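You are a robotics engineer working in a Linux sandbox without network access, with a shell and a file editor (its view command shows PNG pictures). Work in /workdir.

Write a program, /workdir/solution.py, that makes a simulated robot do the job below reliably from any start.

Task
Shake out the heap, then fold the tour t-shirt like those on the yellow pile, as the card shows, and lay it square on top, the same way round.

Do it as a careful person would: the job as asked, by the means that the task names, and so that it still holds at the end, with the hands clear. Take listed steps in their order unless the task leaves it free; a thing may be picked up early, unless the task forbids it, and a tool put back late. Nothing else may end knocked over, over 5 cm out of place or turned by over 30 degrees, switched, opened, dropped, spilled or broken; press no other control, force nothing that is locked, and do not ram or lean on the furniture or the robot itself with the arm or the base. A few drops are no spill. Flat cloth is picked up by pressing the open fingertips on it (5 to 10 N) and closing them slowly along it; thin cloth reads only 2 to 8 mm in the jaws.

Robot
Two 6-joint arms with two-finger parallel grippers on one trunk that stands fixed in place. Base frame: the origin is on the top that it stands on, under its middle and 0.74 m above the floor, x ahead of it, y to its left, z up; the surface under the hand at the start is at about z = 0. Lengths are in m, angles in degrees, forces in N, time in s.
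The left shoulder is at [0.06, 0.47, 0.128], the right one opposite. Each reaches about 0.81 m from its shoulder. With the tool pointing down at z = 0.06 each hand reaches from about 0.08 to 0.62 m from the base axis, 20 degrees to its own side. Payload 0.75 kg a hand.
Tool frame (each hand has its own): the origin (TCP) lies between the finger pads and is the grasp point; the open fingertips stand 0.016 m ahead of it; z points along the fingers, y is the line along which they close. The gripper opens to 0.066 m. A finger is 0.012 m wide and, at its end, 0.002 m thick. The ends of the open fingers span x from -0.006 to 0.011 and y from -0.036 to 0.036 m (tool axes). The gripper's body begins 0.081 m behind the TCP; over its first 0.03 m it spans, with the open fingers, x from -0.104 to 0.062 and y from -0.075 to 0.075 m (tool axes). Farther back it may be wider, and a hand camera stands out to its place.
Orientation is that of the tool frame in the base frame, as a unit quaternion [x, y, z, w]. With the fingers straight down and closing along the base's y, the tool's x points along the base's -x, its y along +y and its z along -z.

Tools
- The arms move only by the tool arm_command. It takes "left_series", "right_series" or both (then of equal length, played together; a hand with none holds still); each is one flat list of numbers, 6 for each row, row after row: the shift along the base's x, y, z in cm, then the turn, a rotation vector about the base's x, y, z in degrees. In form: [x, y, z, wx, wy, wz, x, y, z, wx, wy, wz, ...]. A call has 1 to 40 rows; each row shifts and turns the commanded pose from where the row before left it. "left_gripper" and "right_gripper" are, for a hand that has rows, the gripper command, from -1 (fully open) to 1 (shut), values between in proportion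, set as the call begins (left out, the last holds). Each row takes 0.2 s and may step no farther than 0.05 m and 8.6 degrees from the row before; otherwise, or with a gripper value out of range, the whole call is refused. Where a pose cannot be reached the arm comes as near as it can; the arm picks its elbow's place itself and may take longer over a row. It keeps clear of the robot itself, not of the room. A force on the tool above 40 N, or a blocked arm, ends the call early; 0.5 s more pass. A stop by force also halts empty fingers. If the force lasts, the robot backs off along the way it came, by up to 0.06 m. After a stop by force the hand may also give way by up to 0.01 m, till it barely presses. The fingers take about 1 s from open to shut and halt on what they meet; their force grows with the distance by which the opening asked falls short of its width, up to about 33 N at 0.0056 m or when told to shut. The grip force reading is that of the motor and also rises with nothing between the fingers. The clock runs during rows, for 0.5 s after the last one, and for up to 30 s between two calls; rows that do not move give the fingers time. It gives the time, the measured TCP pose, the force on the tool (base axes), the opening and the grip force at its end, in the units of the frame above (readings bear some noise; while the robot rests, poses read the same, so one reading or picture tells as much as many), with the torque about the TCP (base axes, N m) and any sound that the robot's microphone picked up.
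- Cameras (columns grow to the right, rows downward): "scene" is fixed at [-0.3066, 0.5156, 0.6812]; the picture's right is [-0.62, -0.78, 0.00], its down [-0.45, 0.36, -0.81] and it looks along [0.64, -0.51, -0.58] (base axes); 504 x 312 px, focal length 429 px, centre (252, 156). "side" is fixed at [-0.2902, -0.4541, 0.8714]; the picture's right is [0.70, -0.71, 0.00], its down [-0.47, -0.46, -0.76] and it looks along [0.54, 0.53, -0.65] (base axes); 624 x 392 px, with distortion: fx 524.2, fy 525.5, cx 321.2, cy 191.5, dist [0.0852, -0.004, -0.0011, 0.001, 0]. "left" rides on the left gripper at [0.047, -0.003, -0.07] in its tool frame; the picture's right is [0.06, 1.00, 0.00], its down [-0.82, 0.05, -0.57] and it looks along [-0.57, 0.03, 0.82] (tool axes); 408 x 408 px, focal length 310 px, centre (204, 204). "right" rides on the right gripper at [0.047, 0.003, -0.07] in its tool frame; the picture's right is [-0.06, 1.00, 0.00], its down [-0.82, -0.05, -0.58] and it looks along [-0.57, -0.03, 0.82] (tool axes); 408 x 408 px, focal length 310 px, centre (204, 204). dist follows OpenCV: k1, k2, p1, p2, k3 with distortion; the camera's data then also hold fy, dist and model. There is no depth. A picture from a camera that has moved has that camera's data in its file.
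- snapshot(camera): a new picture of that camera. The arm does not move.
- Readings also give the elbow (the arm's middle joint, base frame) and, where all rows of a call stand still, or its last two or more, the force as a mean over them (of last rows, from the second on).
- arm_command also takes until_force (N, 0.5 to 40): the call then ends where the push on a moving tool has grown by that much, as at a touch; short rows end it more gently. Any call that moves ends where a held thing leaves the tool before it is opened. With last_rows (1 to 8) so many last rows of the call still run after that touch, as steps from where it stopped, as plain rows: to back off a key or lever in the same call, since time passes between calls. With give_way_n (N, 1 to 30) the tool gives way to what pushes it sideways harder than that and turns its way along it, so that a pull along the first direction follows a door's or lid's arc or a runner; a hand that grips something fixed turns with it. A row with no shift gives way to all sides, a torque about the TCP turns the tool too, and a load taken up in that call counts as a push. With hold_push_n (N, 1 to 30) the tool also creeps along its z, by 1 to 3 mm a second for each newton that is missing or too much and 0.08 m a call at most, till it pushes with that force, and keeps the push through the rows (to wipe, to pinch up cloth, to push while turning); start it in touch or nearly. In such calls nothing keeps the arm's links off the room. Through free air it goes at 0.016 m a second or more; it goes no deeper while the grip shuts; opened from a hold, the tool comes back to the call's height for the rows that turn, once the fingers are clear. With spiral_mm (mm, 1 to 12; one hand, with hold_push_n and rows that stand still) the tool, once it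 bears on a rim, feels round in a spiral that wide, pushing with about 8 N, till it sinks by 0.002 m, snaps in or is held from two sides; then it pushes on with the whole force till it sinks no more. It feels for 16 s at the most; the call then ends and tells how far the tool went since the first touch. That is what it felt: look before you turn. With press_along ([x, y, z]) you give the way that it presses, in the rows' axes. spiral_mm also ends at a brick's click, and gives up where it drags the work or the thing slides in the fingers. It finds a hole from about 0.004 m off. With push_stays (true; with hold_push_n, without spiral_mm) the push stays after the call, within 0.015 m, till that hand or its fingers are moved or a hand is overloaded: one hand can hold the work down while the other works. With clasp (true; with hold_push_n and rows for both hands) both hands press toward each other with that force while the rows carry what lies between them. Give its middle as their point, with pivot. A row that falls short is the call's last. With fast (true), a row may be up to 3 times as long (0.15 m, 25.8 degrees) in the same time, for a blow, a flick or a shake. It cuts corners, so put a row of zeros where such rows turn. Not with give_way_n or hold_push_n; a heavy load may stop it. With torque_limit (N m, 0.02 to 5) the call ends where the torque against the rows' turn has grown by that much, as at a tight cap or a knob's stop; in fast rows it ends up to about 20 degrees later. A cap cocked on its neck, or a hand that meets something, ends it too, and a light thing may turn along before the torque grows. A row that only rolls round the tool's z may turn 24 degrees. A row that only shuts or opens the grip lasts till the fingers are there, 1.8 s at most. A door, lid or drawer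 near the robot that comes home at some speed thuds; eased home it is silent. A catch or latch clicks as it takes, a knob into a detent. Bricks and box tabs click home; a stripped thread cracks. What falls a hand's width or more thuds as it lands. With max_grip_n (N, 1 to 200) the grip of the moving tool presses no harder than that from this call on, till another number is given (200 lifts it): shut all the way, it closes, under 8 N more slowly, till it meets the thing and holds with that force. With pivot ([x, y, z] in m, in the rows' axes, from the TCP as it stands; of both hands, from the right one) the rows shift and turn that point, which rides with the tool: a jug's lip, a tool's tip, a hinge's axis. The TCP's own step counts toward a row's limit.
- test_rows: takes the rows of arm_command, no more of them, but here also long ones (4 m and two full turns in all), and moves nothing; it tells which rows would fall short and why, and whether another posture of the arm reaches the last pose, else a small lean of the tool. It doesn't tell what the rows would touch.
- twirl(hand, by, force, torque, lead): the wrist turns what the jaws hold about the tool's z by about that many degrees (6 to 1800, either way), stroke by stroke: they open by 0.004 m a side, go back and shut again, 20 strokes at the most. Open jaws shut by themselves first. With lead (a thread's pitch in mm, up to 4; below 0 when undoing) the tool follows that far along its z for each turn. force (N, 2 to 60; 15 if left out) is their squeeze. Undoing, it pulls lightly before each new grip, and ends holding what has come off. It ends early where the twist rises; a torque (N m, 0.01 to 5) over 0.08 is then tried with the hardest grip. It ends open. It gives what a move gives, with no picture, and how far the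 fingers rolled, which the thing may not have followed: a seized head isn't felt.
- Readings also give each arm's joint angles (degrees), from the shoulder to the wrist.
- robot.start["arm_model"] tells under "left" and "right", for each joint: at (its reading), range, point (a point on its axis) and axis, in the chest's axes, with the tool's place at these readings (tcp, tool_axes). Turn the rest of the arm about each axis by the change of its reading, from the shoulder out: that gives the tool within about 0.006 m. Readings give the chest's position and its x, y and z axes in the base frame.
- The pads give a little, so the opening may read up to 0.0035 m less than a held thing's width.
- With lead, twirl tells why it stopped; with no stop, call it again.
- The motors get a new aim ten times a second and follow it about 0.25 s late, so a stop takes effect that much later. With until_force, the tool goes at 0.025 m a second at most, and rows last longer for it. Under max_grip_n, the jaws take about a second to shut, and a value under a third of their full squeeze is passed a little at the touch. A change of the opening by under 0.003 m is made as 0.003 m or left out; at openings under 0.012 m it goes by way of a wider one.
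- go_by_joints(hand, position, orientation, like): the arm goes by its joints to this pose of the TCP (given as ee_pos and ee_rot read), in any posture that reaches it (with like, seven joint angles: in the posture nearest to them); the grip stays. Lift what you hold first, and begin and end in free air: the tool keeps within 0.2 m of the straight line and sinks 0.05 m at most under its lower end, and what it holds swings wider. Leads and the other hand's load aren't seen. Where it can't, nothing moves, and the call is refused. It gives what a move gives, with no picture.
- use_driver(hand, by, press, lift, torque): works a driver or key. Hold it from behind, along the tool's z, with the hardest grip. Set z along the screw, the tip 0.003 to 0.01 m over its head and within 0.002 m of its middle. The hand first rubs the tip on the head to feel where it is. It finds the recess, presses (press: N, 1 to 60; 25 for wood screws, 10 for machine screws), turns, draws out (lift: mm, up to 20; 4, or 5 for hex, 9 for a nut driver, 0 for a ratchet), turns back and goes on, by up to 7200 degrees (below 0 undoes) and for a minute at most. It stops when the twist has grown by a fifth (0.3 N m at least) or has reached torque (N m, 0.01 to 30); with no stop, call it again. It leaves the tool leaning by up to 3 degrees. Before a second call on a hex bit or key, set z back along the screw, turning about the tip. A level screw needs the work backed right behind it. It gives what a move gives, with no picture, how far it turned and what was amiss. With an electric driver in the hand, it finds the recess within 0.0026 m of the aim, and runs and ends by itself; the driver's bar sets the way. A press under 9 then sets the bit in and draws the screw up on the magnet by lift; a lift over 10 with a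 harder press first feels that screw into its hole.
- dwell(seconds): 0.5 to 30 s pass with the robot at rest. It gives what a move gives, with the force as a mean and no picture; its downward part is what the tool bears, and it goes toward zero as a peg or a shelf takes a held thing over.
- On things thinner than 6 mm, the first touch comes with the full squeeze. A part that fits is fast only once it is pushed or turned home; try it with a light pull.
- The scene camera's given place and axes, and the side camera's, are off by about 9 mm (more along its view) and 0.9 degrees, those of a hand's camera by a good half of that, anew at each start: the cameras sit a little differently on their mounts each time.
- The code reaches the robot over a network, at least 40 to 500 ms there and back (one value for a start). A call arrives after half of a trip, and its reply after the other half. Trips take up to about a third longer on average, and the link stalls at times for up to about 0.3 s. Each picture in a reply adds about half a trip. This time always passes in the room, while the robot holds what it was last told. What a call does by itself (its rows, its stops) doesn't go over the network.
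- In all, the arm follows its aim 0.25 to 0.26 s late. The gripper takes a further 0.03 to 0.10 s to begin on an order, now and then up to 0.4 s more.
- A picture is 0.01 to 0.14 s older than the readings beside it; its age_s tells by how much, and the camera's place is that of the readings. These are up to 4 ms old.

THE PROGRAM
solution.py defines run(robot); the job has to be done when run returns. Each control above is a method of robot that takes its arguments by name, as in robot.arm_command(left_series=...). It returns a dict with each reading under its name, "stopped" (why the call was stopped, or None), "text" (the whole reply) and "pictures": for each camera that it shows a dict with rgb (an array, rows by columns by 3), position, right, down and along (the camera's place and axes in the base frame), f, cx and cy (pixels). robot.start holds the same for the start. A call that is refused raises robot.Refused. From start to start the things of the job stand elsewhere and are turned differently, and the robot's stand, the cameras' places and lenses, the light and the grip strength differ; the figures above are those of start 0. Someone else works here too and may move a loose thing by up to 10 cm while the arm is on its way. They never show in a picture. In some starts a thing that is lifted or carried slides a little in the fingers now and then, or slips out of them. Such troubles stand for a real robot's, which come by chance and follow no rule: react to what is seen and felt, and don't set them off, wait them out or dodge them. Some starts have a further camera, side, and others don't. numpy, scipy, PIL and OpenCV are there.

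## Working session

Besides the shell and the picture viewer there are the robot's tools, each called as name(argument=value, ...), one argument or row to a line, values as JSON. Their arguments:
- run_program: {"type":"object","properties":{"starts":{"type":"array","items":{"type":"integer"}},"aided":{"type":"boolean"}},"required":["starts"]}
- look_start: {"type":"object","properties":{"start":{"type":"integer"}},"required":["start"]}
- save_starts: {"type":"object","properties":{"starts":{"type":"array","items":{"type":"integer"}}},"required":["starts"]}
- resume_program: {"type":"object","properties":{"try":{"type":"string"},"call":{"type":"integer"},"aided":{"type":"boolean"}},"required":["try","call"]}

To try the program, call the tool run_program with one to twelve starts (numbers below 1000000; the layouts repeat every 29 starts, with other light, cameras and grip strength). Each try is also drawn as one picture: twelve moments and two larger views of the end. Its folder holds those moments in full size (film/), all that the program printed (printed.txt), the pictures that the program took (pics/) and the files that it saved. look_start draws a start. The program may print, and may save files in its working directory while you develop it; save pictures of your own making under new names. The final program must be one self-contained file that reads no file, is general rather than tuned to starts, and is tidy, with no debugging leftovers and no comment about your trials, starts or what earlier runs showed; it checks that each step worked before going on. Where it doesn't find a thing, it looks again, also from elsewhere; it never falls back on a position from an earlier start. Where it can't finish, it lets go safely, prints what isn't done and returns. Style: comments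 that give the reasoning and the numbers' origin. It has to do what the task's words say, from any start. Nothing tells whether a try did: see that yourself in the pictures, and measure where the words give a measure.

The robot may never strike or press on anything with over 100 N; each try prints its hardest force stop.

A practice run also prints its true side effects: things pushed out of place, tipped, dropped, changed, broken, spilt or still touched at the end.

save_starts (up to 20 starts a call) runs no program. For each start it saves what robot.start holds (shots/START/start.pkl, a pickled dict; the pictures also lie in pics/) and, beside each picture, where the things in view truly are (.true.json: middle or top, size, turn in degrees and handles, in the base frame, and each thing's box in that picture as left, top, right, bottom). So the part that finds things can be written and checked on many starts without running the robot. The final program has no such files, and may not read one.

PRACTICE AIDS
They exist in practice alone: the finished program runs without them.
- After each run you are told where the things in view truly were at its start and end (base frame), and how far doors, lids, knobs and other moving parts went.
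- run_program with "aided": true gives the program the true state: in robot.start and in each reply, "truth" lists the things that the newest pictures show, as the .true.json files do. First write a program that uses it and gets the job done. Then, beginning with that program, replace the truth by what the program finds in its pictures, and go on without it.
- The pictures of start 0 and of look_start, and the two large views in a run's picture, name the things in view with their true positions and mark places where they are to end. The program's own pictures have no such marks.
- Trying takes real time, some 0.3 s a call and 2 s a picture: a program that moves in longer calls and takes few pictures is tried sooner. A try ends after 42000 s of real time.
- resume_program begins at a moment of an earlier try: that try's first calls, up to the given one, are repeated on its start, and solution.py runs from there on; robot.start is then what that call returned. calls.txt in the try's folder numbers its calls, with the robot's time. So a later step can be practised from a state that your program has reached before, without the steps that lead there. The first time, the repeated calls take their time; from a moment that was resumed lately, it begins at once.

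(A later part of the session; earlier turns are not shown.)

```bash
cd /workdir; cat src/72_spread.py src/74_fold.py; cd dev; for f in lib.py logged.py build.py goA.py ex.py s1.py f1.py rl.py tops.py sheet.py m.py; do echo "#### $f"; cat $f; done
```

```text
# --------------------------------------------------------------- spreading

CORNER_INSET, CORNER_OPENING = 0.018, 0.045     # the fingertips land just beside a square corner's edges
# Of each side of the shirt, the right hand takes the hem corner and the left hand the sleeve tip.
CORNER = {"right": HEM, "left": SLEEVE}
OUTWARD = {"right": toward(-45), "left": toward(13)}
# Laying down by two hands, row by row: the share of the way that is made, and the height as a share
# of the hanging length. The hands swing back, come down while the cloth's lower end is still swinging
# out behind them, and then draw the rest forward over it.
LAYING = np.array([[0.0, 1.15], [-0.015, 0.96], [-0.03, 0.77], [0.09, 0.65], [0.23, 0.53], [0.36, 0.42], [0.5, 0.31],
                   [0.65, 0.23], [0.82, 0.17], [0.98, 0.12], [1.0, 0.11], [1.0, 0.03]])
LAY_FIRST, LAY_TILT, LAY_LEAN, LAY_BACK = (0.05, 0.13, 102), 0.05, 10, 4


def corner_spot(patch, tip, slack=45):
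    outward = patch.outward_at(tip)
    return Spot(tip - CORNER_INSET * toward(outward), outward + 90, CORNER_OPENING, slack)


class Spread:
    """What is seen of the shirt: how its flat part lies, and how well its corners show."""

    def __init__(self, patch):
        self.patch = patch
        self.lie = SHIRT.fitted(patch, range(0, 360, 4))
        self.misses = SHIRT.misses(self.lie, patch)[0]
        self.matched = SHIRT.matched(self.lie, patch)
        self.face_up = (~patch.top.yellow & patch.mask & (length(GRID - self.lie.place(PRINT)) < 0.07)).sum() * CELL**2 > 0.002
        self.tips, self.showing = {}, {}
        for key in itertools.product(HANDS, (1, -1)):
            self.tips[key], self.showing[key] = self.corner(*key)

    def corner(self, hand, side):
        """The tip that stands for a corner, and from 0 to 1 how near and how pointed it is."""
        due = self.lie.place(CORNER[hand] * (side, 1))
        tip = self.patch.tip_toward(self.lie.axes @ (OUTWARD[hand] * (side, 1)), due, 0.09)
        if tip is None:
            return due, 0.0
        angle = 6 * sample(self.patch.mask, tip + 0.035 * np.array([toward(a) for a in range(0, 360, 6)])).sum()
        return tip, np.exp(-(length(tip - due) / 0.06)**2) * np.clip((190 - angle) / 90, 0, 1)


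class Spreader:
    """Gets the shirt from a heap to lying flat and face down."""

    def __init__(self, job):
        self.job, self.arms, self.hands, self.table = job, job.arms, job.hands, job.table

    def free_x(self, y, gap):
        """How far ahead a thing may be at y if it is to keep this gap from the card."""
        xs = np.arange(0.36, 0.62, 0.005)
        blocked = sample(self.table.space, np.c_[xs, np.full(len(xs), y)]) < 0
        return (xs[blocked.argmax()] if blocked.any() else xs[-1]) - gap

    def trail(self, far, goals=None):
        """Hang the shirt from the left hand, shake it and lay it down in a long trail toward +y."""
        first = np.array([min(0.33, self.free_x(0, 0.16)), -0.06])
        way = np.array([first[0] + 0.03, far]) - first
        roll = np.clip(self.arms.pose["left"][5], -120, 0)
        move = self.arms.move().by(UP * 0.07, ["left"], CALM)
        move.to({"left": place(at(first, 0.57), 40, 0, roll), "right": PARK["right"]})
        for _ in range(2):
            move.by(-UP * 0.13, ["left"], rows=1).by(UP * 0.13, ["left"], rows=1)
        move.wait(2 * ROW).to({"left": place(at(first + 0.15 * way, 0.42), 30, 0, roll)})
        move.to({"left": place(at(first + 0.5 * way, 0.2), 0, 0, roll)})
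        move.to({"left": at(first + 0.87 * way, 0.07), **(goals or {})}).to({"left": at(first + way, 0.035)}, CALM).run()
        self.hands.check("left")

    def shake_out(self, heap, height):
        self.hands.pinch({"left": Spot(heap.centre, 0, FULL_OPENING, 90)}, height)
        self.trail(0.44)

    def hang(self, span, depth):
        """Hang the shirt, depth long, from both hands and shake it."""
        hands = self.hands
        high, line = np.array([0.32, 0.15]), hands.held["left"] - hands.held["right"]
        move = self.arms.move().by(UP * 0.07, speed=CALM)
        move.to(hands.pair((high + hands.held["right"] + line / 2) / 2, 88 + wrap(heading(line) - 88) / 3,
                           min(span, length(line)), 0.6 * depth))
        move.to(hands.pair(high, 88, span, 1.14 * depth))
        for _ in range(2):
            move.by(-UP * 0.1, rows=1).by(UP * 0.1, rows=1)
        move.wait(3 * ROW).run()
        hands.check(*HANDS)

    def lay(self, span, depth, first, last):
        """Lay the hanging shirt down; first and last are the middle between the hands and their line's heading."""
        move = self.arms.move()
        for k, (made, height) in enumerate(LAYING):
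            x, y, way = np.add(first, np.subtract(last, first) * (made, made, min(made * (2.5 - 1.5 * made), 1)))
            move.to(self.hands.pair(np.array([x, y]), way, span, height * depth, LAY_TILT * (1 - made) * height,
                                    np.array([-LAY_LEAN * made, 0])), rows=1 if k else LAY_BACK)
        move.run()
        self.hands.check(*HANDS)

    def stretch(self, spot):
        """From one corner to the farthest one, and lay the shirt down stretched between them."""
        hands = self.hands
        hands.pinch({"left": spot})
        self.trail(0.55, {"right": viewing("right", np.array([0.32, -0.14, 0.28]), np.array([0.33, 0.03, 0]), -35)})
        cone = self.job.shirt_in(self.job.eyes.snap("right"))
        hands.pinch({"right": corner_spot(cone, cone.farthest_from(self.arms.pose["left"][:2]), 60)})
        span = min(length(hands.held["left"] - hands.held["right"]) + 0.015, length(SLEEVE + HEM * (1, -1)) - 0.03)
        last = np.array([min(0.42, self.free_x(-0.05, 0.085)), -0.05]) + span / 2 * toward(82)
        self.hang(span, 0.35)
        self.lay(span, 0.35, (0.16, 0.14, 78), (*last, 82))

    def side_spots(self, seen, side):
        """Spots at the hem corner and sleeve tip of one side, and where they are to end."""
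        ends = {h: self.table.layout.place(CORNER[h] - CORNER_INSET * OUTWARD[h]) for h in HANDS}
        return bound_for({h: corner_spot(seen.patch, seen.tips[h, side]) for h in HANDS}, ends), ends

    def lay_by_side(self, spots, ends):
        self.hands.pinch(spots)
        line = ends["left"] - ends["right"]
        span = min(length(spots["left"].xy - spots["right"].xy) + 0.002, length(line) - 0.004)
        self.hang(span, SLEEVE[0] + HEM[0])
        self.lay(span, SLEEVE[0] + HEM[0], LAY_FIRST, (*(ends["right"] + line / 2), heading(line)))

    def step(self, seen, trailing):
        """One step toward flat: by a side if one shows, else from a sleeve, else from any tip."""
        room, patch = self.arms.room, seen.patch
        if seen.matched > 0.38:
            # Laid down by its near side the shirt turns over, by its far side it doesn't.
            wanted = np.sign(seen.lie.axes[0, 0]) * (-1 if seen.face_up else 1)
            worth = {s: min(seen.showing[h, s] for h in HANDS) for s in (1, -1)}
            for side in sorted(worth, key=lambda s: -worth[s] * (1.6 if s == wanted else 1)):
                spots, ends = self.side_spots(seen, side)
                if worth[side] > 0.1 and pinch_poses(room, spots):
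                    return self.lay_by_side(spots, ends)
            for side in sorted(worth, key=lambda s: -seen.showing["left", s]):
                spot = corner_spot(patch, seen.tips["left", side], 90)
                if seen.showing["left", side] > 0.3 and spot.choices(room, "left"):
                    return self.stretch(spot)
        tips = patch.edge[np.argsort(-length(patch.edge - (patch.centre if trailing is None else trailing)))]
        for tip in tips[::10]:
            spot = corner_spot(patch, tip, 90)
            if spot.choices(room, "left"):
                return self.stretch(spot)
        raise Trouble("the shirt is out of reach")
# ----------------------------------------------------------------- folding

TAPER = 0.010       # like the shirts on the pile, each side is folded in this much more at the hem
SIDE_LOOP = 0.018   # cloth that a fold's rounding takes up
HEM_LOOP = 0.008
HEM_SHORT = 0.012   # the hem is to end this far below the collar, so that it can't show
COLLAR_Y = 0.15     # the right hand can pinch the bundle up to here
FOLD_LEAN, HEM_LEAN, STACK_LEAN = 30, 20, 45
HEM_PINCH, BUNDLE_PINCH = "edge", "edge"
SIDE_GRIP = 0.03
SIDE_EDGE = {"right": np.array([0, 0.02]), "left": np.array([-0.007, -0.013])}
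SIDE_WAY = {"right": 0, "left": -10}


def edge_spot(point, outward, grip, slack=15):
    """A pinch across an edge: one fingertip 6 mm outside it, the other by grip inside."""
    return Spot(point - toward(outward) * (grip - 0.006) / 2, outward, grip + 0.006, slack)


class Folder:
    """Folds the flat shirt as the card shows."""

    def __init__(self, job):
        self.job, self.arms, self.hands, self.table = job, job.arms, job.hands, job.table
        self.half = self.table.pile.width / 2
        self.strip = Shape([(self.half - TAPER, 0), (self.half, 0.455), (0.063, SHIRT_LENGTH), (0.025, 0.459)])

    def half_at(self, v):
        return self.half - TAPER * (1 - v / SHIRT_LENGTH)

    def fold_side(self, lie, patch, side):
        """Take hem corner and sleeve tip, and carry them in an arc to their mirror images in the fold."""
        spots, ends = {}, {}
        for hand in HANDS:
            tip = patch.tip_toward(lie.axes @ (OUTWARD[hand] * (side, 1)), lie.place(CORNER[hand] * (side, 1)), 0.1)
            edge = tip + lie.axes @ (SIDE_EDGE[hand] * (side, 1))
            outward = lie.axes @ (toward(SIDE_WAY[hand]) * (side, 1))
            spots[hand] = edge_spot(edge, heading(outward), SIDE_GRIP, 30)
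            u, v = lie.local(edge - SIDE_GRIP * outward)
            ends[hand] = lie.place((side * (2 * self.half_at(v) + SIDE_LOOP) - u, v))
        self.hands.pinch(spots)
        move = self.arms.move()
        for angle in np.linspace(0, np.pi, 9)[1:]:
            made, goals = (1 - np.cos(angle)) / 2, {}
            for hand, spot in spots.items():
                way = ends[hand] - spot.xy
                z = (0.36 * length(way) + 0.008) * np.sin(angle) + 0.012 * angle / np.pi
                goals[hand] = self.hands.carrying(hand, spot.xy + made * way, z, lean=-unit(way) * FOLD_LEAN * made)
            move.to(goals, rows=1)
        move.run()
        self.hands.check(*HANDS)

    def end_spots(self, lie, v, outward, kind, grip, left_side):
        """Spots near both corners of an end of the strip, and the points that the fingertips will hold."""
        spots, held = {}, {}
        for hand, side in zip(HANDS, (left_side, -left_side)):
            half = self.half_at(v) if outward < 0 else self.half
            if kind == "edge":
                spots[hand] = edge_spot(lie.place((side * (half - 0.024), v)), lie.way + 90 - 90 * outward, grip, 30)
                held[hand] = np.array([side * (half - 0.024), v - outward * grip])
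            elif kind == "side":
                spots[hand] = edge_spot(lie.place((side * half, v - outward * 0.6 * grip)), lie.way - 90 * side, 0.036, 30)
                held[hand] = np.array([side * (half - 0.036), v - outward * 0.6 * grip])
            else:
                held[hand] = np.array([side * (half - 0.4 * grip), v - outward * 0.5 * grip])
                spots[hand] = Spot(lie.place(held[hand]), heading(lie.axes @ (side, -outward)), 1.3 * grip, 30)
        return spots, held

    def fold_hem(self, lie):
        """Draw the strip back by its hem till the right hand can reach the collar, then fold it in half."""
        hands = self.hands
        spots, held = self.end_spots(lie, 0, -1, HEM_PINCH, 0.032, -1)
        hands.pinch(spots)
        grip, span, way = held["left"][1], length(held["left"] - held["right"]), lie.way + 90
        # Dragged from 0.2 m up, the strip hangs in a chain line that is 0.11 m shorter on the map than it is long.
        top = SHIRT_LENGTH - (lie.place((0, SHIRT_LENGTH))[1] - COLLAR_Y) / lie.axes[1, 1]
        back, last = top - (SHIRT_LENGTH - grip) + 0.11, top - HEM_SHORT - grip
        fold = top - SHIRT_LENGTH / 2

        def pair(v, z, lean=0.0):
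            return hands.pair(lie.place((0, v)), way, span, z, lean=-lean * lie.axes[:, 1])

        move = self.arms.move().to(pair(grip, 0.06), CALM).to(pair(0.3 * back, 0.17), CALM).to(pair(back, 0.2), CALM)
        move.wait(ROW).to(pair(fold, 0.19), CALM)
        for angle in np.linspace(0, np.pi / 2, 8)[1:]:
            move.to(pair(fold + (last - fold) * np.sin(angle)**1.3, 0.018 + 0.172 * np.cos(angle)**1.3,
                         HEM_LEAN * np.sin(angle)), rows=1)
        move.run()
        hands.check(*HANDS)
        return Lie(lie.place((0, top)), lie.way)

    def bundle_in(self, patch, guess):
        """The bundle's lie, from the middle of its collar edge, and its length."""
        v = guess.local(patch.points)[:, 1]
        top, bottom = np.percentile(v, (99.7, 0.5))
        shape = Shape([(self.half - TAPER / 2, bottom - top), (self.half, -0.017), (0.063, 0), (0.025, -0.013)])
        return shape.fitted(patch, [guess.way + a for a in range(-12, 13, 4)]), top - bottom

    def stack(self, lie, size):
        """Lift the bundle by its collar end, and lay it on the pile fold first, which turns it over."""
        hands, pile = self.hands, self.table.pile
        spots, held = self.end_spots(lie, -0.008, 1, BUNDLE_PINCH, 0.05, 1)
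        hanging, span = size + held["left"][1], length(held["left"] - held["right"])
        first, last = -size / 2 - 0.015, size / 2 + held["left"][1]
        hands.pinch(bound_for(spots, {h: pile.lie.place((-held[h][0], last)) for h in HANDS}))

        def over_pile(v, z, lean):
            return hands.pair(pile.lie.place((0, v)), pile.lie.way + 90, span, pile.height + z, lean=-lean * pile.lie.axes[:, 1])

        move = self.arms.move()
        for v, z in ((0.0, 0.05), (-0.35, 0.7 * hanging), (-0.7, hanging + 0.09)):
            move.to(hands.pair(lie.place((0, held["left"][1] + v * hanging)), lie.way - 90, span, z), CALM)
        move.to(over_pile(0.08, hanging + 0.06, 0), CALM).run()
        hands.check(*HANDS)
        move = self.arms.move().to(over_pile(first, hanging + 0.03, STACK_LEAN), CALM)
        move.to(over_pile(first, hanging - 0.012, STACK_LEAN), rows=1)
        for made in np.linspace(0, 1, 9)[1:]:
            move.to(over_pile(first + made * (last - first), 0.022 + (hanging - 0.034) * (1 - made)**0.9, STACK_LEAN), rows=1)
        move.run()
        hands.check(*HANDS)
#### lib.py
import os
os.environ.setdefault('OPENBLAS_NUM_THREADS','1')
import glob,pickle,json,sys,time
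for _f in sorted(glob.glob('/workdir/src/[1-8]*.py')): exec(compile(open(_f).read(),_f,'exec'))
np.set_printoptions(precision=3,suppress=True,linewidth=220)
sys.path.insert(0,'/workdir/dev')
from m import mont
exec(open('/workdir/dev/logged.py').read())
#### logged.py
import os,pickle,time
class Logged:
    """Wraps the robot: every call goes to log.pkl (a stream of pickles)."""
    def __init__(s,robot,path='log.pkl'):
        s.r=robot; s.start=robot.start; s.Refused=robot.Refused; s.f=open(path,'wb'); s.truth={}; s.t=0; s.until=1e18; s.put('start',{},robot.start)
    def put(s,kind,args,r):
        s.t=r.get('time_s',s.t); r=dict(r)
        for t in r.get('truth') or []:
            k=t['name']
            if not(k.startswith('folded') and t['centre'][2]<.02): s.truth[k]=t
        r['pictures']={k:{**p,'rgb':cv2.imencode('.jpg',np.ascontiguousarray(p['rgb']),[1,98,cv2.IMWRITE_JPEG_SAMPLING_FACTOR,cv2.IMWRITE_JPEG_SAMPLING_FACTOR_444])[1]} for k,p in (r.get('pictures') or {}).items()}
        pickle.dump((kind,s.t,time.time(),args,r),s.f); s.f.flush()
    def note(s,*a,**k):
        pickle.dump(('note',s.t,time.time(),a,k),s.f); s.f.flush()
    def __getattr__(s,name):
        fn=getattr(s.r,name)
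        def call(**k):
            if time.time()>s.until: raise TimeoutError('wall')
            r=fn(**k); s.put(name,k,r); return r
        return call
def read_log(path):
    f=open(path,'rb'); o=[]
    while True:
        try: e=pickle.load(f)
        except Exception: return o
        if e[0]!='note':
            for p in e[4]['pictures'].values(): p['rgb']=cv2.imdecode(p['rgb'],1)
        o.append(e)
#### build.py
# usage: build.py runfile  -> solution.py (dev build)
import glob,sys
s=''.join(open(f).read()+'\n\n' for f in sorted(glob.glob('/workdir/src/[1-8]*.py')))
s+=open('/workdir/dev/logged.py').read()+''.join(open('/workdir/dev/'+f).read() for f in sys.argv[1:])
s='import os\nos.environ.setdefault("OPENBLAS_NUM_THREADS","1")\n'+s
open('/workdir/solution.py','w').write(s); compile(s,'s','exec')
#### goA.py
LANES={0:dict(pics=True),
 28:dict(push=7,heap_z=.06,pics=True),
 21:dict(depth=.005,heap_z=.075,far='right'),
 11:dict(depth=.002,inset=.02,shakes=0,heap_z=.06,pics=True),
 8:dict(push=7,inset=.04,shake=(0,.1,.1),far='right'),
 18:dict(quick=True,heap_z=.06,pics=True),
 3:dict(quick=True,far='right',shakes=5,shake=(0,0,.14)),
 1:dict(quick=True,heap_z=.03,shakes=4,shake=(0,.14,0),depth=.004,inset=.025),
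 2:dict(quick=True,heap_z=.06,shakes=0,push=6,stretch=.03),
 4:dict(depth=.004,inset=.025,heap_z=.06,shakes=2,stretch=.04,scoop=25),
 5:dict(quick=True,depth=.004,inset=.02,heap_z=.07,shakes=2,stretch=.02,open=.066,edge_in=.02),
 6:dict(depth=.003,inset=.015,heap_z=.05,shakes=2,shake=(0,0,.14),stretch=.025,open=.035)}
def run(robot):
    import traceback
    cv2.setNumThreads(1)
    R=Logged(robot); R.until=time.time()+100*60; V={**BASE,'t_max':100,**LANES[int(os.getcwd().split('start')[-1].split('_')[0])]}; R.note('variant',V=V)
    try: Job(R,V).run()
    except Exception: R.note('error',text=traceback.format_exc())
#### ex.py
"""Experiment helpers on the stand-in."""
from fake import *
from cloth import quick
import traceback,multiprocessing as mp
Calibration.fit=lambda s,P:(0,0)
def flatness(c):
    """rms and max miss of the sheet from its best rigid flat place; face (+1 print up)"""
    x=c.x.astype(float); best=None
    for up in (1,-1):
        u=c.uv*[up,1]; w=np.ones(c.N)
        for _ in range(8):
            mu,mx=np.average(u,0,w),np.average(x[:,:2],0,w); H=((u-mu)*w[:,None]).T@(x[:,:2]-mx); a=np.degrees(np.arctan2(H[0,1]-H[1,0],H[0,0]+H[1,1]))
            L=Lie(mx-rz(a)[:2,:2]@mu,a+90); d=length(L.place(u)-x[:,:2]); w=1/(1+(d/.01)**2)
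        if best is None or w.sum()>best[0]: best=(w.sum(),(d>.015).mean(),d.max(),up,L)
    return best[1:]
def shot(F,txt,size=230):
    im=quick(F.c,centre=(.27,.15,0),sc=size*1.35,size=size); cv2.putText(im,txt,(2,12),0,.42,(255,255,255),1); return im
def fastjob(F,cls=None):
    """A job with the table known without a survey."""
    J=(cls or Job)(F); J.eyes.wood={k:np.log((122*F.cast[k][1]+6)/(80*F.cast[k][2]+6)) for k in F.cast}
    p=Pile.__new__(Pile); p.lie=Lie(F.pile[0],F.pile[1]+90); p.width,p.length,p.height=.205,.23,.04; p.label=at(p.lie.place((0,-.032)),.04)
    T=Top.__new__(Top); T.yellow=np.zeros(MAP_SHAPE,bool); x,y=GRID[...,0],GRID[...,1]; q=(GRID-F.card[0])@rz(F.card[1])[:2,:2]
    T.seen=(x>-.08)&(x<.72)&(y<.55)&(length(GRID)>.047)&(length(GRID-[.06,.47])>.1)&~((abs(q[...,0])<.21)&(q[...,1]>-.0965))
    J.table=Table(p,T); J.arms.room=J.table.room; return J
def pool(fn,args,cols,size=230,out='a'):
    def show(r): mont([i for o in r for i in o],'/workdir/view/%s.jpg'%out,cols,size)
    with mp.Pool(2,maxtasksperchild=4) as p: r=p.map(fn,args,1)
    show(r); return r
import copy
def freeze(F,J):
    c=F.c; memo={id(c):c,id(F.st):F.st,id(F.woodtex):F.woodtex,id(J.table):J.table,id(J.arms.room):J.arms.room,id(F.start):F.start}
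    return copy.deepcopy((F,J),memo),c.x.copy(),c.V.np.copy(),c.BOX.np.copy(),c.PR.np.copy()
def thaw(S):
    (F,J),x,v,b,p=S; (F,J),*_=freeze(F,J); F.c.x[:]=x; F.c.V.np[:]=v; F.c.BOX.np[:]=b; F.c.PR.np[:]=p; F.c.nb=0; return F,J
def params(F,rng):
    F.c.PR.np[:5]=9.81*rng.uniform(.012,.018)**3,rng.uniform(.35,.7),rng.uniform(.35,.8),np.exp(rng.uniform(np.log(.4),np.log(5))),rng.uniform(.015,.06)
OUT={'H':-45,'S':13}
def key(lie,kind,side,inset):
    uv=(HEM if kind=='H' else SLEEVE)-toward(OUT[kind])*inset; d=toward(OUT[kind])*[side,1]
    return lie.place(uv*[side,1]),heading(lie.axes@d)
def es(fn,x0,sig,gens,pop,reps,tag):
    """fn((x,seed)) -> cost"""
    rng=np.random.default_rng(1); x=np.array(x0,float); s=np.array(sig,float); s0=s.copy()
    with mp.Pool(2) as p:
        for g in range(gens):
            Z=rng.normal(size=(pop//2,len(x))); Z=np.vstack([Z,-Z,0*Z[:1]]); X=x+Z*s
            C=np.reshape(p.map(fn,[(y,g*reps+r) for y in X for r in range(reps)],reps),(len(X),reps)).mean(1); k=np.argsort(C)[:pop//3]; w=np.log(len(k)+.5)-np.log(np.arange(1,len(k)+1)); w/=w.sum()
            x=x+(w@Z[k])*s; s=np.maximum(s*np.sqrt(.8+.2*(w@Z[k]**2)),.25*s0)
            print(g,'mean %.3f med %.3f best %.3f'%(C[-1],np.median(C),C.min()),x.round(3).tolist(),flush=True)
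#### s1.py
from ex import *
def view(sp,txt,F=None):
    im=sp.patch.top.rgb[...,::-1].clip(0,255).astype(np.uint8).copy(); P=map_cell(sp.lie.place(SHIRT.points)).round().astype(int)
    for p,m in zip(P,sp.misses): cv2.circle(im,tuple(p.tolist()),1,(255,255,255) if m<.008 else (255,0,0),-1)
    for h in HANDS:
        for s in(1,-1):
            t,q=sp.corner(h,s)
            if t is not None and q>.05: c=tuple(map_cell(t).round().astype(int).tolist()); cv2.circle(im,c,4,(0,0,255) if h=='right' else (0,255,0),1); cv2.putText(im,'%d'%(q*9.99),(c[0]+5,c[1]),0,.45,(0,255,255),1)
    im=im[70:400,60:440].copy(); cv2.putText(im,txt+' m%.2f a%.2f'%(sp.matched,area(sp.patch.mask)/.177),(3,14),0,.5,(255,255,255),1); return im
def one(n):
    F=Fake(n%29,n//29,aided=False); J=fastjob(F); params(F,np.random.default_rng(n)); S=Spreader(J); ims=[]; t0=time.time()
    try:
        sh=J.look(); S.shake_out(sh,.03); e=J.arms.pose['left'][:2]; sp=Spread(J.look())
        for i in range(5):
            if sp.matched>1.5 and not sp.face_up: break
            try: S.step(sp,e if i==0 else None)
            except Trouble as x: print(n,x)
            sp=Spread(J.look()); ims.append(view(sp,'%d '%n+' '.join(F.grabs[-2:])))
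    except Exception as x: print(n,traceback.format_exc().split('\n')[-4:]); ims.append(cv2.resize(shot(F,'err'),(380,330)))
    print(n,'t %.0f wall %.0f'%(F.t,time.time()-t0),J.table.layout.origin,J.table.layout.way,F.warn,flush=True); return (ims+[ims[0]*0]*5)[:5]
if __name__=='__main__': pool(one,eval(sys.argv[1]),5,250)
#### f1.py
from ex import *
import lib
def one(a):
    n,V=a if isinstance(a,tuple) else (a,{}); old={k:getattr(lib,k) for k in V}; vars(lib).update(V)
    F=Fake(n%29,n//29,aided=False,flat=((.27,-.05),90,1)); J=fastjob(F); L=J.table.layout; F.c.flat(L.origin,L.way,-1); F.c.run(20); params(F,np.random.default_rng(n)); D=Folder(J); ims=[]; t0=time.time()
    def rec(t): ims.append(cv2.resize(quick(F.c,centre=(*F.c.x[:,:2].mean(0),0),sc=420,size=240),(240,240))); cv2.putText(ims[-1],'%d %s'%(n,t),(2,12),0,.42,(255,255,255),1)
    try:
        sp=Spread(J.look()); lie,patch=sp.lie,sp.patch
        for side in(1,-1):
            D.fold_side(lie,patch,side); patch=J.look(); lie=(SHIRT if side>0 else D.strip).refined(lie,patch); uv=lie.local(patch.points); rec('hem %.0f top %.0f'%tuple(1e3*(side*uv[abs(uv[:,1]-v)<.02,0]).max() for v in(.03,.42)))
        g=D.fold_hem(lie); patch=J.look(); lie,size=D.bundle_in(patch,g); x=lie.local(F.c.x[:,:2]); rec('len %.0f off %.0f hem %.0f'%(size*1e3,g.local(lie.origin)[1]*1e3,1e3*x[F.c.uv[:,1]<.001,1].mean()))
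        D.stack(lie,size); rec('held'); J.hands.let_go(); F.idle(.5); x=J.table.pile.lie.local(F.c.x[:,:2])*1e3; rec('u %.0f %.0f v %.0f %.0f z %.0f'%(x[:,0].min(),x[:,0].max(),x[:,1].min(),x[:,1].max(),F.c.x[:,2].max()*1e3))
    except Exception as x: print(n,traceback.format_exc().split('\n')[-4:]); rec('err')
    print(n,'t %.0f wall %.0f'%(F.t,time.time()-t0),F.warn,F.grabs[-4:],flush=True); vars(lib).update(old); return (ims+[ims[0]*0]*5)[:5]
if __name__=='__main__': pool(one,eval(sys.argv[1]),10,190)
#### rl.py
from lib import *
def L(n,r='007'): return read_log(f'/workdir/runs/{r}_start{n}/log.pkl' if r[0]=='0' else f'/tmp/{r}{n}.pkl')
if __name__=='__main__':
  for n in eval(sys.argv[2]):
    G=L(n,sys.argv[1]); print('==',n,'wall %.0f min'%((G[-1][2]-G[0][2])/60),'sim',G[-1][1]); o=[]
    for k,t,w,a,r in G:
        if k!='note': continue
        if a[0]=='cal': o.append('cal%s'%str(r['fit']))
        if a[0]=='pinch': o.append('%.0f:P[%s %s]'%(t,a[1],' '.join('%s%.1fmm/%.0fN'%(h[0],r['w'][h]*1e3,r['f0'][h][2]) for h in r['w'])))
        if a[0]=='held': o.append('h(%s)'%','.join('%.1f'%(v*1e3) for v in r['w'].values())+(' STOP' if r['stop'] else ''))
        if a[0]=='look': o.append('L[%s %.2f]'%(a[1],r['truth']['lies_open']))
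        if a[0]=='error': o.append(r['text'].strip().split('\n')[-1])
    print(*o)
#### tops.py
from rl import *
def looks(n,r):
    G=L(n,r); C=Calibration(['left','right','scene','side']); out=[]; P=[]
    for k,t,w,a,rep in G:
        if k=='note' and a[0]=='cal': C.errors=rep['errors']; wood=rep['wood']
        if k=='arm_command': P=[]
        if k=='snapshot': P.append(C.correct(Picture(a['camera'],rep['pictures'][a['camera']])))
        if k=='note' and a[0] in('look','hang'): out.append((a,t,list(P),rep.get('truth'),wood))
    return out
def topim(P,wood,tr,txt,box=(90,360,90,440)):
    T=Top([(p,yellowness(p.rgb)-wood[p.name]) for p in P],.005); im=T.rgb[...,::-1].clip(0,255).astype(np.uint8).copy()
    if tr:
        for i,c in enumerate(tr['own_corners']+[tr['neck']]): cv2.circle(im,tuple(map_cell(c).round().astype(int).tolist()),3,[(0,0,255),(255,0,255),(255,0,0),(255,255,0),(255,255,255)][i],-1 if c[2]<.004 else 1)
    im=im[box[0]:box[1],box[2]:box[3]].copy(); cv2.putText(im,txt,(3,14),0,.5,(255,255,255),1); return im
if __name__=='__main__':
    rows=[]
    for n in eval(sys.argv[2]):
        rows.append([topim(P,w,tr,'%d %s %.2f'%(n,a[1],tr['lies_open'] if tr else 0)) for a,t,P,tr,w in looks(n,sys.argv[1]) if a[0]=='look'])
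    k=max(map(len,rows)); mont([i for r in rows for i in (r+[r[0]*0]*k)[:k]],'/workdir/view/a.jpg',k,270)
#### sheet.py
# sheet.py round start [cams] : all pictures after the survey
from rl import *
r,n=sys.argv[1],int(sys.argv[2]); G=L(n,r); cams=sys.argv[3].split(',') if len(sys.argv)>3 else None; ims=[]; on=False
for k,t,w,a,rep in G:
    if k=='note' and a[0]=='cal': on=True
    if on and k=='snapshot' and (not cams or a['camera'] in cams):
        im=rep['pictures'][a['camera']]['rgb'][...,::-1].copy(); cv2.putText(im,'%s %.0f'%(a['camera'],t),(4,20),0,.7,(255,255,255),2); ims.append(im)
print(len(ims)); mont(ims,'/workdir/view/a.jpg',int(sys.argv[4]) if len(sys.argv)>4 else 6,int(sys.argv[5]) if len(sys.argv)>5 else 330)
#### m.py
import sys,cv2,numpy as np,glob,os
def mont(files,out,cols=4,h=408):
    ims=[]
    for f in files:
        im=cv2.imread(f) if isinstance(f,str) else f
        im=cv2.resize(im,(int(im.shape[1]*h/im.shape[0]),h),interpolation=cv2.INTER_CUBIC if h>im.shape[0] else cv2.INTER_AREA)
        if isinstance(f,str): cv2.putText(im,os.path.basename(f)[:-4],(3,14),0,0.5,(0,255,0),1)
        ims.append(im)
    rows=[np.hstack(ims[i:i+cols]) for i in range(0,len(ims),cols)]
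    W=max(r.shape[1] for r in rows)
    cv2.imwrite(out,np.vstack([np.pad(r,((0,0),(0,W-r.shape[1]),(0,0))) for r in rows]))
if __name__=='__main__':
    mont(sys.argv[4:],sys.argv[1],int(sys.argv[2]),int(sys.argv[3]))
```

```bash
cd /workdir; ls view start0/pics; cat dev/fake.py; cat dev/goS.py dev/t1.py
```

```text
start0/pics:
000_left.json
000_left.png
000_right.json
000_right.png
000_scene.json
000_scene.png
000_side.json
000_side.png

view:
a.jpg
b.jpg
b.png
card.jpg
scenes0.jpg
scenes1.jpg
t0.jpg
t12.jpg
tops.jpg
"""Fake robot round the stand-in cloth."""
from lib import *
from cloth import Cloth,raster,normals,PAT
from scipy.spatial.transform import Slerp
class Refused(Exception): pass
def box(c,R,h):
    v=np.array([[i,j,k] for i in(-1,1) for j in(-1,1) for k in(-1,1)])*h@R.T+c
    return v,np.array([[0,1,3],[0,3,2],[4,6,7],[4,7,5],[0,4,5],[0,5,1],[2,3,7],[2,7,6],[0,2,6],[0,6,4],[1,5,7],[1,7,3]])
def rod(a,b,r):
    z=unit(b-a); x=unit(np.cross(z,[.3,.1,1.01])); return box((a+b)/2,np.c_[x,np.cross(z,x),z],[r,r,length(b-a)/2])
def things(n):
    d={}
    for f in sorted(glob.glob(f'/workdir/shots/{n}/pics/*.true.json')):
        for t in json.load(open(f))['things']:
            k=t['name']
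            if k not in d or (k.startswith('folded') and t['centre'][2]>d[k]['centre'][2]): d[k]=t
    r=np.random.default_rng(n)
    if 'folding card' not in d: d['folding card']=dict(name='folding card',centre=[r.uniform(.59,.64),r.uniform(-.13,.06),.133] if n!=22 else [-.4,0,.133],yaw=r.uniform(-100,-80))
    return d
def segdist(a,b,c,d):
    t=np.linspace(0,1,7)[:,None]; p=a+(b-a)*t; r=p-c; e=d-c; return length(r-np.clip(r@e/(e@e+1e-12),0,1)[:,None]*e).min()
class Fake:
    Refused=Refused
    def __init__(s,n,seed=0,aided=True,side=True,film=False,flat=None,miss=0,**kw):
        s.rng=rng=np.random.default_rng(seed*100+n); s.st=st=pickle.load(open(f'/workdir/shots/{n}/start.pkl','rb')); s.th=things(n); s.aided=aided; s.miss=miss
        s.c=c=kw.get("cloth") or Cloth(**kw); s.t=0; s.lat=.15; s.warn={}; s.grabs=[]; s.film=[] if film else None; s.tf=0
        p=s.th['folded tour t-shirt']; s.pile=np.array(p['centre'][:2]),p['yaw']; k=s.th['folding card']; s.card=np.array(k['centre'][:2]),k['yaw']
        c.BOX.np[:7]=[*s.pile[0],*toward(p['yaw'])[:2],.10-.012,.115-.012,.04-.012]
        s.cmd={h:(np.array(st[h+'_ee_pos']),Rotation.from_quat(st[h+'_ee_rot']).as_matrix()) for h in HANDS}
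        s.q={h:joints(h,*s.cmd[h]) for h in HANDS}; s.hist={h:[s.q[h]]*8 for h in HANDS}; s.w={h:.066 for h in HANDS}; s.wt=dict(s.w); s.pin={h:None for h in HANDS}; s.f={h:0 for h in HANDS}
        s.now={h:links(h,s.q[h]) for h in HANDS}
        g=cv2.resize(rng.normal(size=(60,700)).astype(np.float32),(1400,1400),interpolation=cv2.INTER_CUBIC); s.woodtex=1+.035*g.T
        s.cast={k:np.exp(rng.normal(size=3)*.03)*rng.uniform(.8,1.15) for k in('left','right','scene','side')}
        s.cams=[k for k in st['pictures'] if side or k!='side']
        if flat is not None: c.flat(*flat); c.run(30)
        else:
            hc=np.array(s.th['tour t-shirt']['centre'][:2]); c.flat((0,0),rng.uniform(0,360),rng.choice([-1,1])); i=rng.integers(len(c.T)); c.x[:,:2]+=hc-c.x[c.T[i],:2].mean(0); bx=c.BOX.np[0]; c.BOX.np[0]=9
            tri,w,_=c.cast(np.r_[hc,1],np.r_[hc,-1]); now=(c.x[c.T[tri]]*w[...,None]).sum(1)
            for d,T in(((0,0,.55),1),((0,0,0),1.),((0,0,-.43),.8)):
                m=int(T*250); c.pins(tri,w,now,now+d,m); c.run(m); now=now+d
            c.NC.np[1]=0; c.run(150); c.x[:,:2]+=hc-c.x[:,:2].mean(0); c.BOX.np[0]=bx
        s.start=s.reply(); s.start['pictures']={k:s.picture(k) for k in s.cams}
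    def truth(s):
        c=s.c; x=c.x.astype(float); m=np.zeros((400,400),np.uint8)
        for t in np.round((x[c.T][...,:2]-x[:,:2].mean(0))*500+200).astype(np.int32): cv2.fillConvexPoly(m,t,1)
        return [dict(name='tour t-shirt',centre=x.mean(0).tolist(),top_z=x[:,2].max(),own_corners=x[c.corners].tolist(),neck=x[c.neckv].mean(0).tolist(),lies_open=m.sum()*4e-6/(c.area/c.layers))]+[s.th[k] for k in('folded tour t-shirt','folding card')]
    def reply(s):
        r={'time_s':round(s.t,1),'stopped':None,'text':'','pictures':{},'left_joint angles':[0]*7,'right_joint angles':[0]*7}
        for h in HANDS:
            _,_,p,R=s.now[h]; r[h+'_ee_pos']=p.tolist(); r[h+'_ee_rot']=Rotation.from_matrix(R).as_quat().tolist(); r[h+'_force']=[0,0,s.f[h]]
            r[h+'_width']=max(s.w[h],0 if s.pin[h] is None else .002); r[h+'_gripper_force']=25. if s.w[h]<.001 else 0.
        if s.aided: r['truth']=s.truth()
        return r
    def note(s,k,v):
        if v>s.warn.get(k,(0,))[0]: s.warn[k]=(round(float(v),3),round(s.t,1))
    def caps(s,h):
        e,w,p,R=s.now[h]; L=lambda *v:p+R@v
        return [(SHOULDER[h],e,.04),(e,w,.035),(w,L(0,0,-.11),.04),(L(0,-.055,-.1),L(0,.055,-.1),.022),(L(.045,0,-.075),L(-.085,0,-.1),.02),(L(0,0,-.07),L(0,0,-.01),.012)]
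    def check(s):
        C={h:s.caps(h) for h in HANDS}; R=rz(s.card[1])
        for h in HANDS:
            for i,(a,b,r) in enumerate(C[h]):
                if i: s.note(h+' post',r+.025-segdist(a,b,np.zeros(3),UP)); s.note(h+' table',r-min(a[2],b[2]))
                if i>2: s.note(h+' own base',r+.07-segdist(a,b,SHOULDER[h]*[1,1,0],SHOULDER[h]))
                p=(np.linspace(a,b,4)-at(s.card[0],0))@R; d=np.c_[abs(p[:,0])-.21,(abs(p[:,1])-.0965*(1-p[:,2]/.265))*.94,p[:,2]-.265]; s.note(h+' card',r-length(np.maximum(d,0)).min())
        for a,b,r in C['left'][1:]:
            for c,d,q in C['right'][1:]: s.note('arms',r+q-segdist(a,b,c,d))
    def grab(s,h):
        _,_,p,R=s.now[h]; w=s.w[h]; c=s.c; got=[]
        for x in(-.003,.007):
            for y in(-1,1): got.append(c.cast(p+R@[x,y*w/2,-.03],p+R@[x,y*w/2,TIP+.003])[:2])
            got.append(c.cast(p+R@[x,-w/2,.006],p+R@[x,w/2,.006])[:2])
        if sum(len(g[0]) for g in got)==0 or p[2]<.03:
            for x in(-.003,.007):
                for y in np.linspace(0,1,8)[::-1]:
                    g=[c.cast(p+R@[x,k*y*w/2,-.03],p+R@[x,k*y*w/2,TIP+.003])[:2] for k in(-1,1)]
                    if sum(len(a[0]) for a in g):
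                        if y<1: got+=g
                        break
        tri=np.concatenate([g[0] for g in got])[:60]; W=np.vstack([g[1] for g in got])[:60]
        if len(tri):
            u=(c.uv[c.T[tri]]*W[...,None]).sum(1); from scipy.cluster.hierarchy import fclusterdata
            g=fclusterdata(np.vstack([u,u[:1]]),.06,'distance')[:-1]; s.grabs.append('%s%s'%(h[0].upper(),''.join('(%d,%d)'%tuple(u[g==k].mean(0)*100) for k in set(g))))
        if len(tri) and s.rng.random()>=s.miss: s.pin[h]=[tri,W,((c.x[c.T[tri]]*W[...,None]).sum(1)-p)@R,w]
    def pinpos(s,h):
        tri,W,l,w0=s.pin[h]; _,_,p,R=s.now[h]; k=s.w[h]/w0; k2=.15+.85*k
        q=np.c_[l[:,0],l[:,1]*k2,TIP-.002+(l[:,2]-TIP+.002)*(.7+.3*k)]@R.T+p; q[:,2]=np.maximum(q[:,2],.002); return q
    def step(s,aim=None):
        c=s.c; old={h:s.pinpos(h) for h in HANDS if s.pin[h]}
        for h in HANDS:
            s.hist[h]=s.hist[h][1:]+[aim[h] if aim and h in aim else s.hist[h][-1]]; s.q[h]=s.q[h]+(s.hist[h][0]-s.q[h])*.18
            e,w,p,R=links(h,s.q[h]); s.w[h]+=np.clip(s.wt[h]-s.w[h],-.00132,.00132); low=(p+fingertips(R,s.w[h]))[:,2].min()
            s.f[h]=max(-low,0)*1700; s.note(h+' force',s.f[h]-20); s.now[h]=e,w,p+UP*max(-low,0),R
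            if s.pin[h] and s.wt[h]>.004 and s.w[h]>.012: s.pin[h]=None; s.damp=12
        H=[h for h in HANDS if s.pin[h]]
        if H: c.pins(np.concatenate([s.pin[h][0] for h in H]),np.vstack([s.pin[h][1] for h in H]),np.vstack([old[h] for h in H]),np.vstack([s.pinpos(h) for h in H]),5)
        else: c.NC.np[1]=0
        if len(H)==2:
            a,b=[(c.uv[c.T[s.pin[h][0]]]*s.pin[h][1][...,None]).sum(1) for h in H]; s.note('overstretch',length(s.now['left'][2]-s.now['right'][2])-length(a[:,None]-b).min()-.03)
        ob=[(np.zeros(3),UP,.025),(np.zeros(3),UP*.001,.05),(at(SHOULDER['left'],-.02),at(SHOULDER['left'],.03),.085)]+[k for h in HANDS for k in s.caps(h)[2:5]]
        R=rz(s.card[1]); ob+=[(at(s.card[0],z)-R[:,0]*.18,at(s.card[0],z)+R[:,0]*.18,r) for z,r in((.02,.085),(.12,.05),(.2,.025))]
        for i,(a,b,r) in enumerate(ob): c.OB.np[i]=[*a,*(b-a),r,1/((b-a)@(b-a))]
        c.NC.np[2]=len(ob)
        if getattr(s,'damp',0)>0:
            s.damp-=1; v=c.V.np; v*=np.minimum(1,.12/(length(v)+1e-9))[:,None]; c.PR.np[5]=0
            if not H:
                for _ in range(4): c.run(1); v*=np.minimum(1,.12/(length(v)+1e-9))[:,None]
                c.run(1); s.t+=.02; s.awake=25; return
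        if H or abs(c.V.np).mean()>.0015 or s.t<.1 or getattr(s,'awake',0)>0: c.run(5); s.awake=25 if H else getattr(s,'awake',0)-1
        s.t+=.02
        if s.film is not None and s.t>s.tf and(H or s.awake>0): s.tf=s.t+s.fdt; s.film.append(s.overview())
    fdt=1.0
    def overview(s):
        ims=[]
        for pos,look in(((.3,.1,1.25),(.3001,.1,0)),((-.8,.1,.55),(.3,.1,.25))):
            z=unit(np.subtract(look,pos)); x=np.array([0,-1.,0]); im=s.render(np.array(pos),np.c_[x,np.cross(z,x),z],300,120,85,240,170,None); ims.append(im[...,::-1].clip(0,255).astype(np.uint8))
        im=np.vstack(ims); cv2.putText(im,'%.1f'%s.t,(2,12),0,.45,(255,255,255),1); return im
    def idle(s,T):
        for _ in range(round(T/.02)): s.step()
    def arm_command(s,fast=False,**k):
        rows={h:np.reshape(k[h+'_series'],(-1,6)) for h in HANDS if h+'_series' in k}; n={len(r) for r in rows.values()}
        if len(n)!=1 or not 1<=max(n)<=40: raise Refused('rows')
        for h,r in rows.items():
            if length(r[:,:3]).max()>5*(3 if fast else 1) or length(r[:,3:]).max()>8.6*(3 if fast else 1): raise Refused('step')
            if h+'_gripper' in k:
                if abs(k[h+'_gripper'])>1: raise Refused('grip')
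                s.wt[h]=(1-k[h+'_gripper'])*.033
                if s.wt[h]<.004 and s.w[h]>.01 and not s.pin[h]: s.grab(h)
        for i in range(max(n)):
            a={h:s.hist[h][-1] for h in rows}; b={}
            for h,r in rows.items():
                s.cmd[h]=s.cmd[h][0]+r[i,:3]/100,turn(r[i,3:])@s.cmd[h][1]; q=joints(h,*s.cmd[h]); b[h]=np.clip(q,JOINT_LOW,JOINT_HIGH)
                s.note(h+' short',length(links(h,b[h])[2]-s.cmd[h][0])-.003); s.note(h+' limit',abs(b[h]-q).max()); s.note(h+' jump',abs(b[h]-a[h]).max()-45)
            for j in range(10): s.step({h:a[h]+(b[h]-a[h])*(j+1)/10 for h in rows})
            s.check()
        s.idle(.5); r=s.reply(); s.idle(s.lat); return r
    def snapshot(s,camera):
        r={'pictures':{camera:s.picture(camera)}}
        if s.aided: r['truth']=s.truth()
        s.idle(s.lat*1.5); return r
    def picture(s,k):
        d=dict(s.st['pictures'][k]); d.pop('dist',None); d.pop('fy',None)
        if k in HANDS:
            _,_,p,R=s.now[k]; d['position']=p+R@MOUNT[k][0]; d['right'],d['down'],d['along']=(R@MOUNT[k][1]).T
        u,_,vt=np.linalg.svd(np.column_stack([d['right'],d['down'],d['along']])); h,w=d['rgb'].shape[:2]
        im=s.render(np.array(d['position']),u@vt,d['f'],d['cx'],d['cy'],w,h,k)
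        d['rgb']=(blur(im*s.cast[k],.7)+s.rng.normal(size=im.shape)*1.5).clip(0,255).astype(np.uint8); return d
    def render(s,pos,R,f,cx,cy,w,h,cam):
        c=s.c; parts=[(c.x.astype(float),c.T)]; Rp=rz(s.pile[1]); Rc=rz(s.card[1]); C=at(s.card[0],0)
        parts.append(box(at(s.pile[0],.02),Rp,[.099,.115,.02]))
        parts.append((np.array([[i*.21,j*.0965,0 if j else .265] for j in(-1,0,1) for i in(-1,1)])@Rc.T+C,np.array([[0,1,3],[0,3,2],[2,3,5],[2,5,4]])))
        parts+=[rod(np.zeros(3),UP*.7,.018),rod(np.zeros(3),UP*.04,.042)]
        for k in HANDS:
            e,wr,p,A=s.now[k]; parts+=[rod(at(SHOULDER[k],0),at(SHOULDER[k],.1),.075),rod(SHOULDER[k],e,.03),rod(e,wr,.025)]
            if k!=cam: parts+=[rod(wr,p-A[:,2]*.1,.03),box(p-A[:,2]*.1,A,[.025,.07,.018]),box(p+A@[-.02,0,-.095],A,[.08,.02,.018])]
            for y in(-1,1):
                o=max(s.w[k],.002)/2; parts.append((np.array([[-.004,y*o,TIP],[.008,y*o,TIP],[.016,y*o,-.05],[-.02,y*o,-.05],[0,y*(o+.025),-.05]])@A.T+p,np.array([[0,1,2],[0,2,3],[1,2,4],[0,1,4],[0,3,4]])))
        off=np.cumsum([0]+[len(v) for v,_ in parts]); X=np.vstack([v for v,_ in parts]); T=np.vstack([t+o for (_,t),o in zip(parts,off)]); kind=np.concatenate([[i]*len(t) for i,(_,t) in enumerate(parts)])
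        p=(X-pos)@R; iz=np.where(p[:,2]>.005,1/np.maximum(p[:,2],.005),-1); ID,u,v,z=raster(p[:,:2]*f*abs(iz)[:,None]+[cx-.5,cy-.5],iz,T,w,h)
        yy,xx=np.mgrid[:h,:w]; d=np.dstack([(xx-cx+.5)/f,(yy-cy+.5)/f,np.ones((h,w))])@R.T; g=pos+d*(-pos[2]/np.minimum(d[...,2],-1e-4))[...,None]
        on=(g[...,0]>-.08)&(g[...,0]<.72)&(g[...,1]>-.85)&(g[...,1]<.55)
        im=np.where(on[...,None],cv2.remap(s.woodtex,((g[...,0]+.2)*900).astype(np.float32),((g[...,1]+.9)*900).astype(np.float32),1)[...,None]*[168,122,80],[95.,84,78])
        m=ID>=0; t=ID[m]; W=np.c_[1-u[m]-v[m],u[m],v[m]]; fn=normals(X,T); vn=np.zeros_like(X)
        for j in range(3): np.add.at(vn,c.T[:,j],fn[:len(c.T)])
        k=kind[t]; col=np.tile([42.,40,40],(len(t),1)); n=fn[t]; cl=k==0; tc=c.T[t[cl]]; n[cl]=unit(unit((unit(vn)[tc]*W[cl,:,None]).sum(1))+.7*n[cl]); n*=-np.sign((n*d[m]).sum(1))[:,None]
        Y=np.array([198.,136,48]); col[k<2]=Y; col[k==2]=[215,205,200]
        def ink(sel,r,ok):
            i=np.nonzero(sel)[0]; col[i[ok&(r<.04)]]=[70,55,45]; col[i[ok&(r<.012)]]=[215,195,165]
        uv=(c.uv[tc]*W[cl,:,None]).sum(1); out=(fn[t[cl]]*d[m][cl]).sum(1)<0; ink(cl,length(uv-[0,c.pat['print_v']]),(c.TF[t[cl]]>0)&out); col[np.nonzero(cl)[0][~out]]*=1-.2*(c.layers-1)
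        P=((X[T[t[k==1]]]*W[k==1,:,None]).sum(1)-at(s.pile[0],0))@Rp; ink(k==1,length(P[:,:2]-[0,-.032]),P[:,2]>.039)
        im[m]=col*(.5+.5*np.maximum(n@unit([.25,.3,.9]),0))[:,None]
        return im
def run(robot):
    import traceback
    cv2.setNumThreads(1)
    R=Logged(robot)
    try:
        J=Job(R); J.survey(); p=J.table.pile
        R.note('cal',fit=J.fit,errors=J.arms.calibration.errors,wood=J.eyes.wood)
        R.note('pile',origin=p.lie.origin,way=p.lie.way,size=(p.width,p.length,p.height),layout=(J.table.layout.origin,J.table.layout.way),truth=R.truth)
        for pose in J.arms.pose,:
            for lean in (0,8,16,24):
              for gap in (.2,.18,.16,.14):
                pass
    except Exception: R.note('error',text=traceback.format_exc())
from fake import *
Calibration.fit=lambda s,P:(0,0)
ims=[]
for n in (0,28,21,11,8,18,3,1):
    F=Fake(n,flat=None); J=Job(F); t0=time.process_time(); sh=J.survey(); T=J.table; p=T.pile; L0=Lie(F.pile[0],F.pile[1]+90)
    print(n,'t %.1f'%F.t,'h %.4f w %.3f l %.3f'%(p.height,p.width,p.length),'off',L0.local(p.lie.origin)*1e3,'%.1f'%wrap(p.lie.way-L0.way),'layout',T.layout.origin,T.layout.way,'%.3f'%sample(T.space,T.layout.place(SHIRT.points)).min(),'cpu %.1f'%(time.process_time()-t0),F.warn)
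    im=sh.top.rgb[...,::-1].astype(np.uint8).copy(); im[T.space<0]//=2; cv2.polylines(im,[map_cell(T.layout.place(SHIRT.corners)).astype(np.int32)],1,(255,255,255)); ims.append(im[:,40:560])
mont(ims,'/workdir/view/a.jpg',4,300)
```

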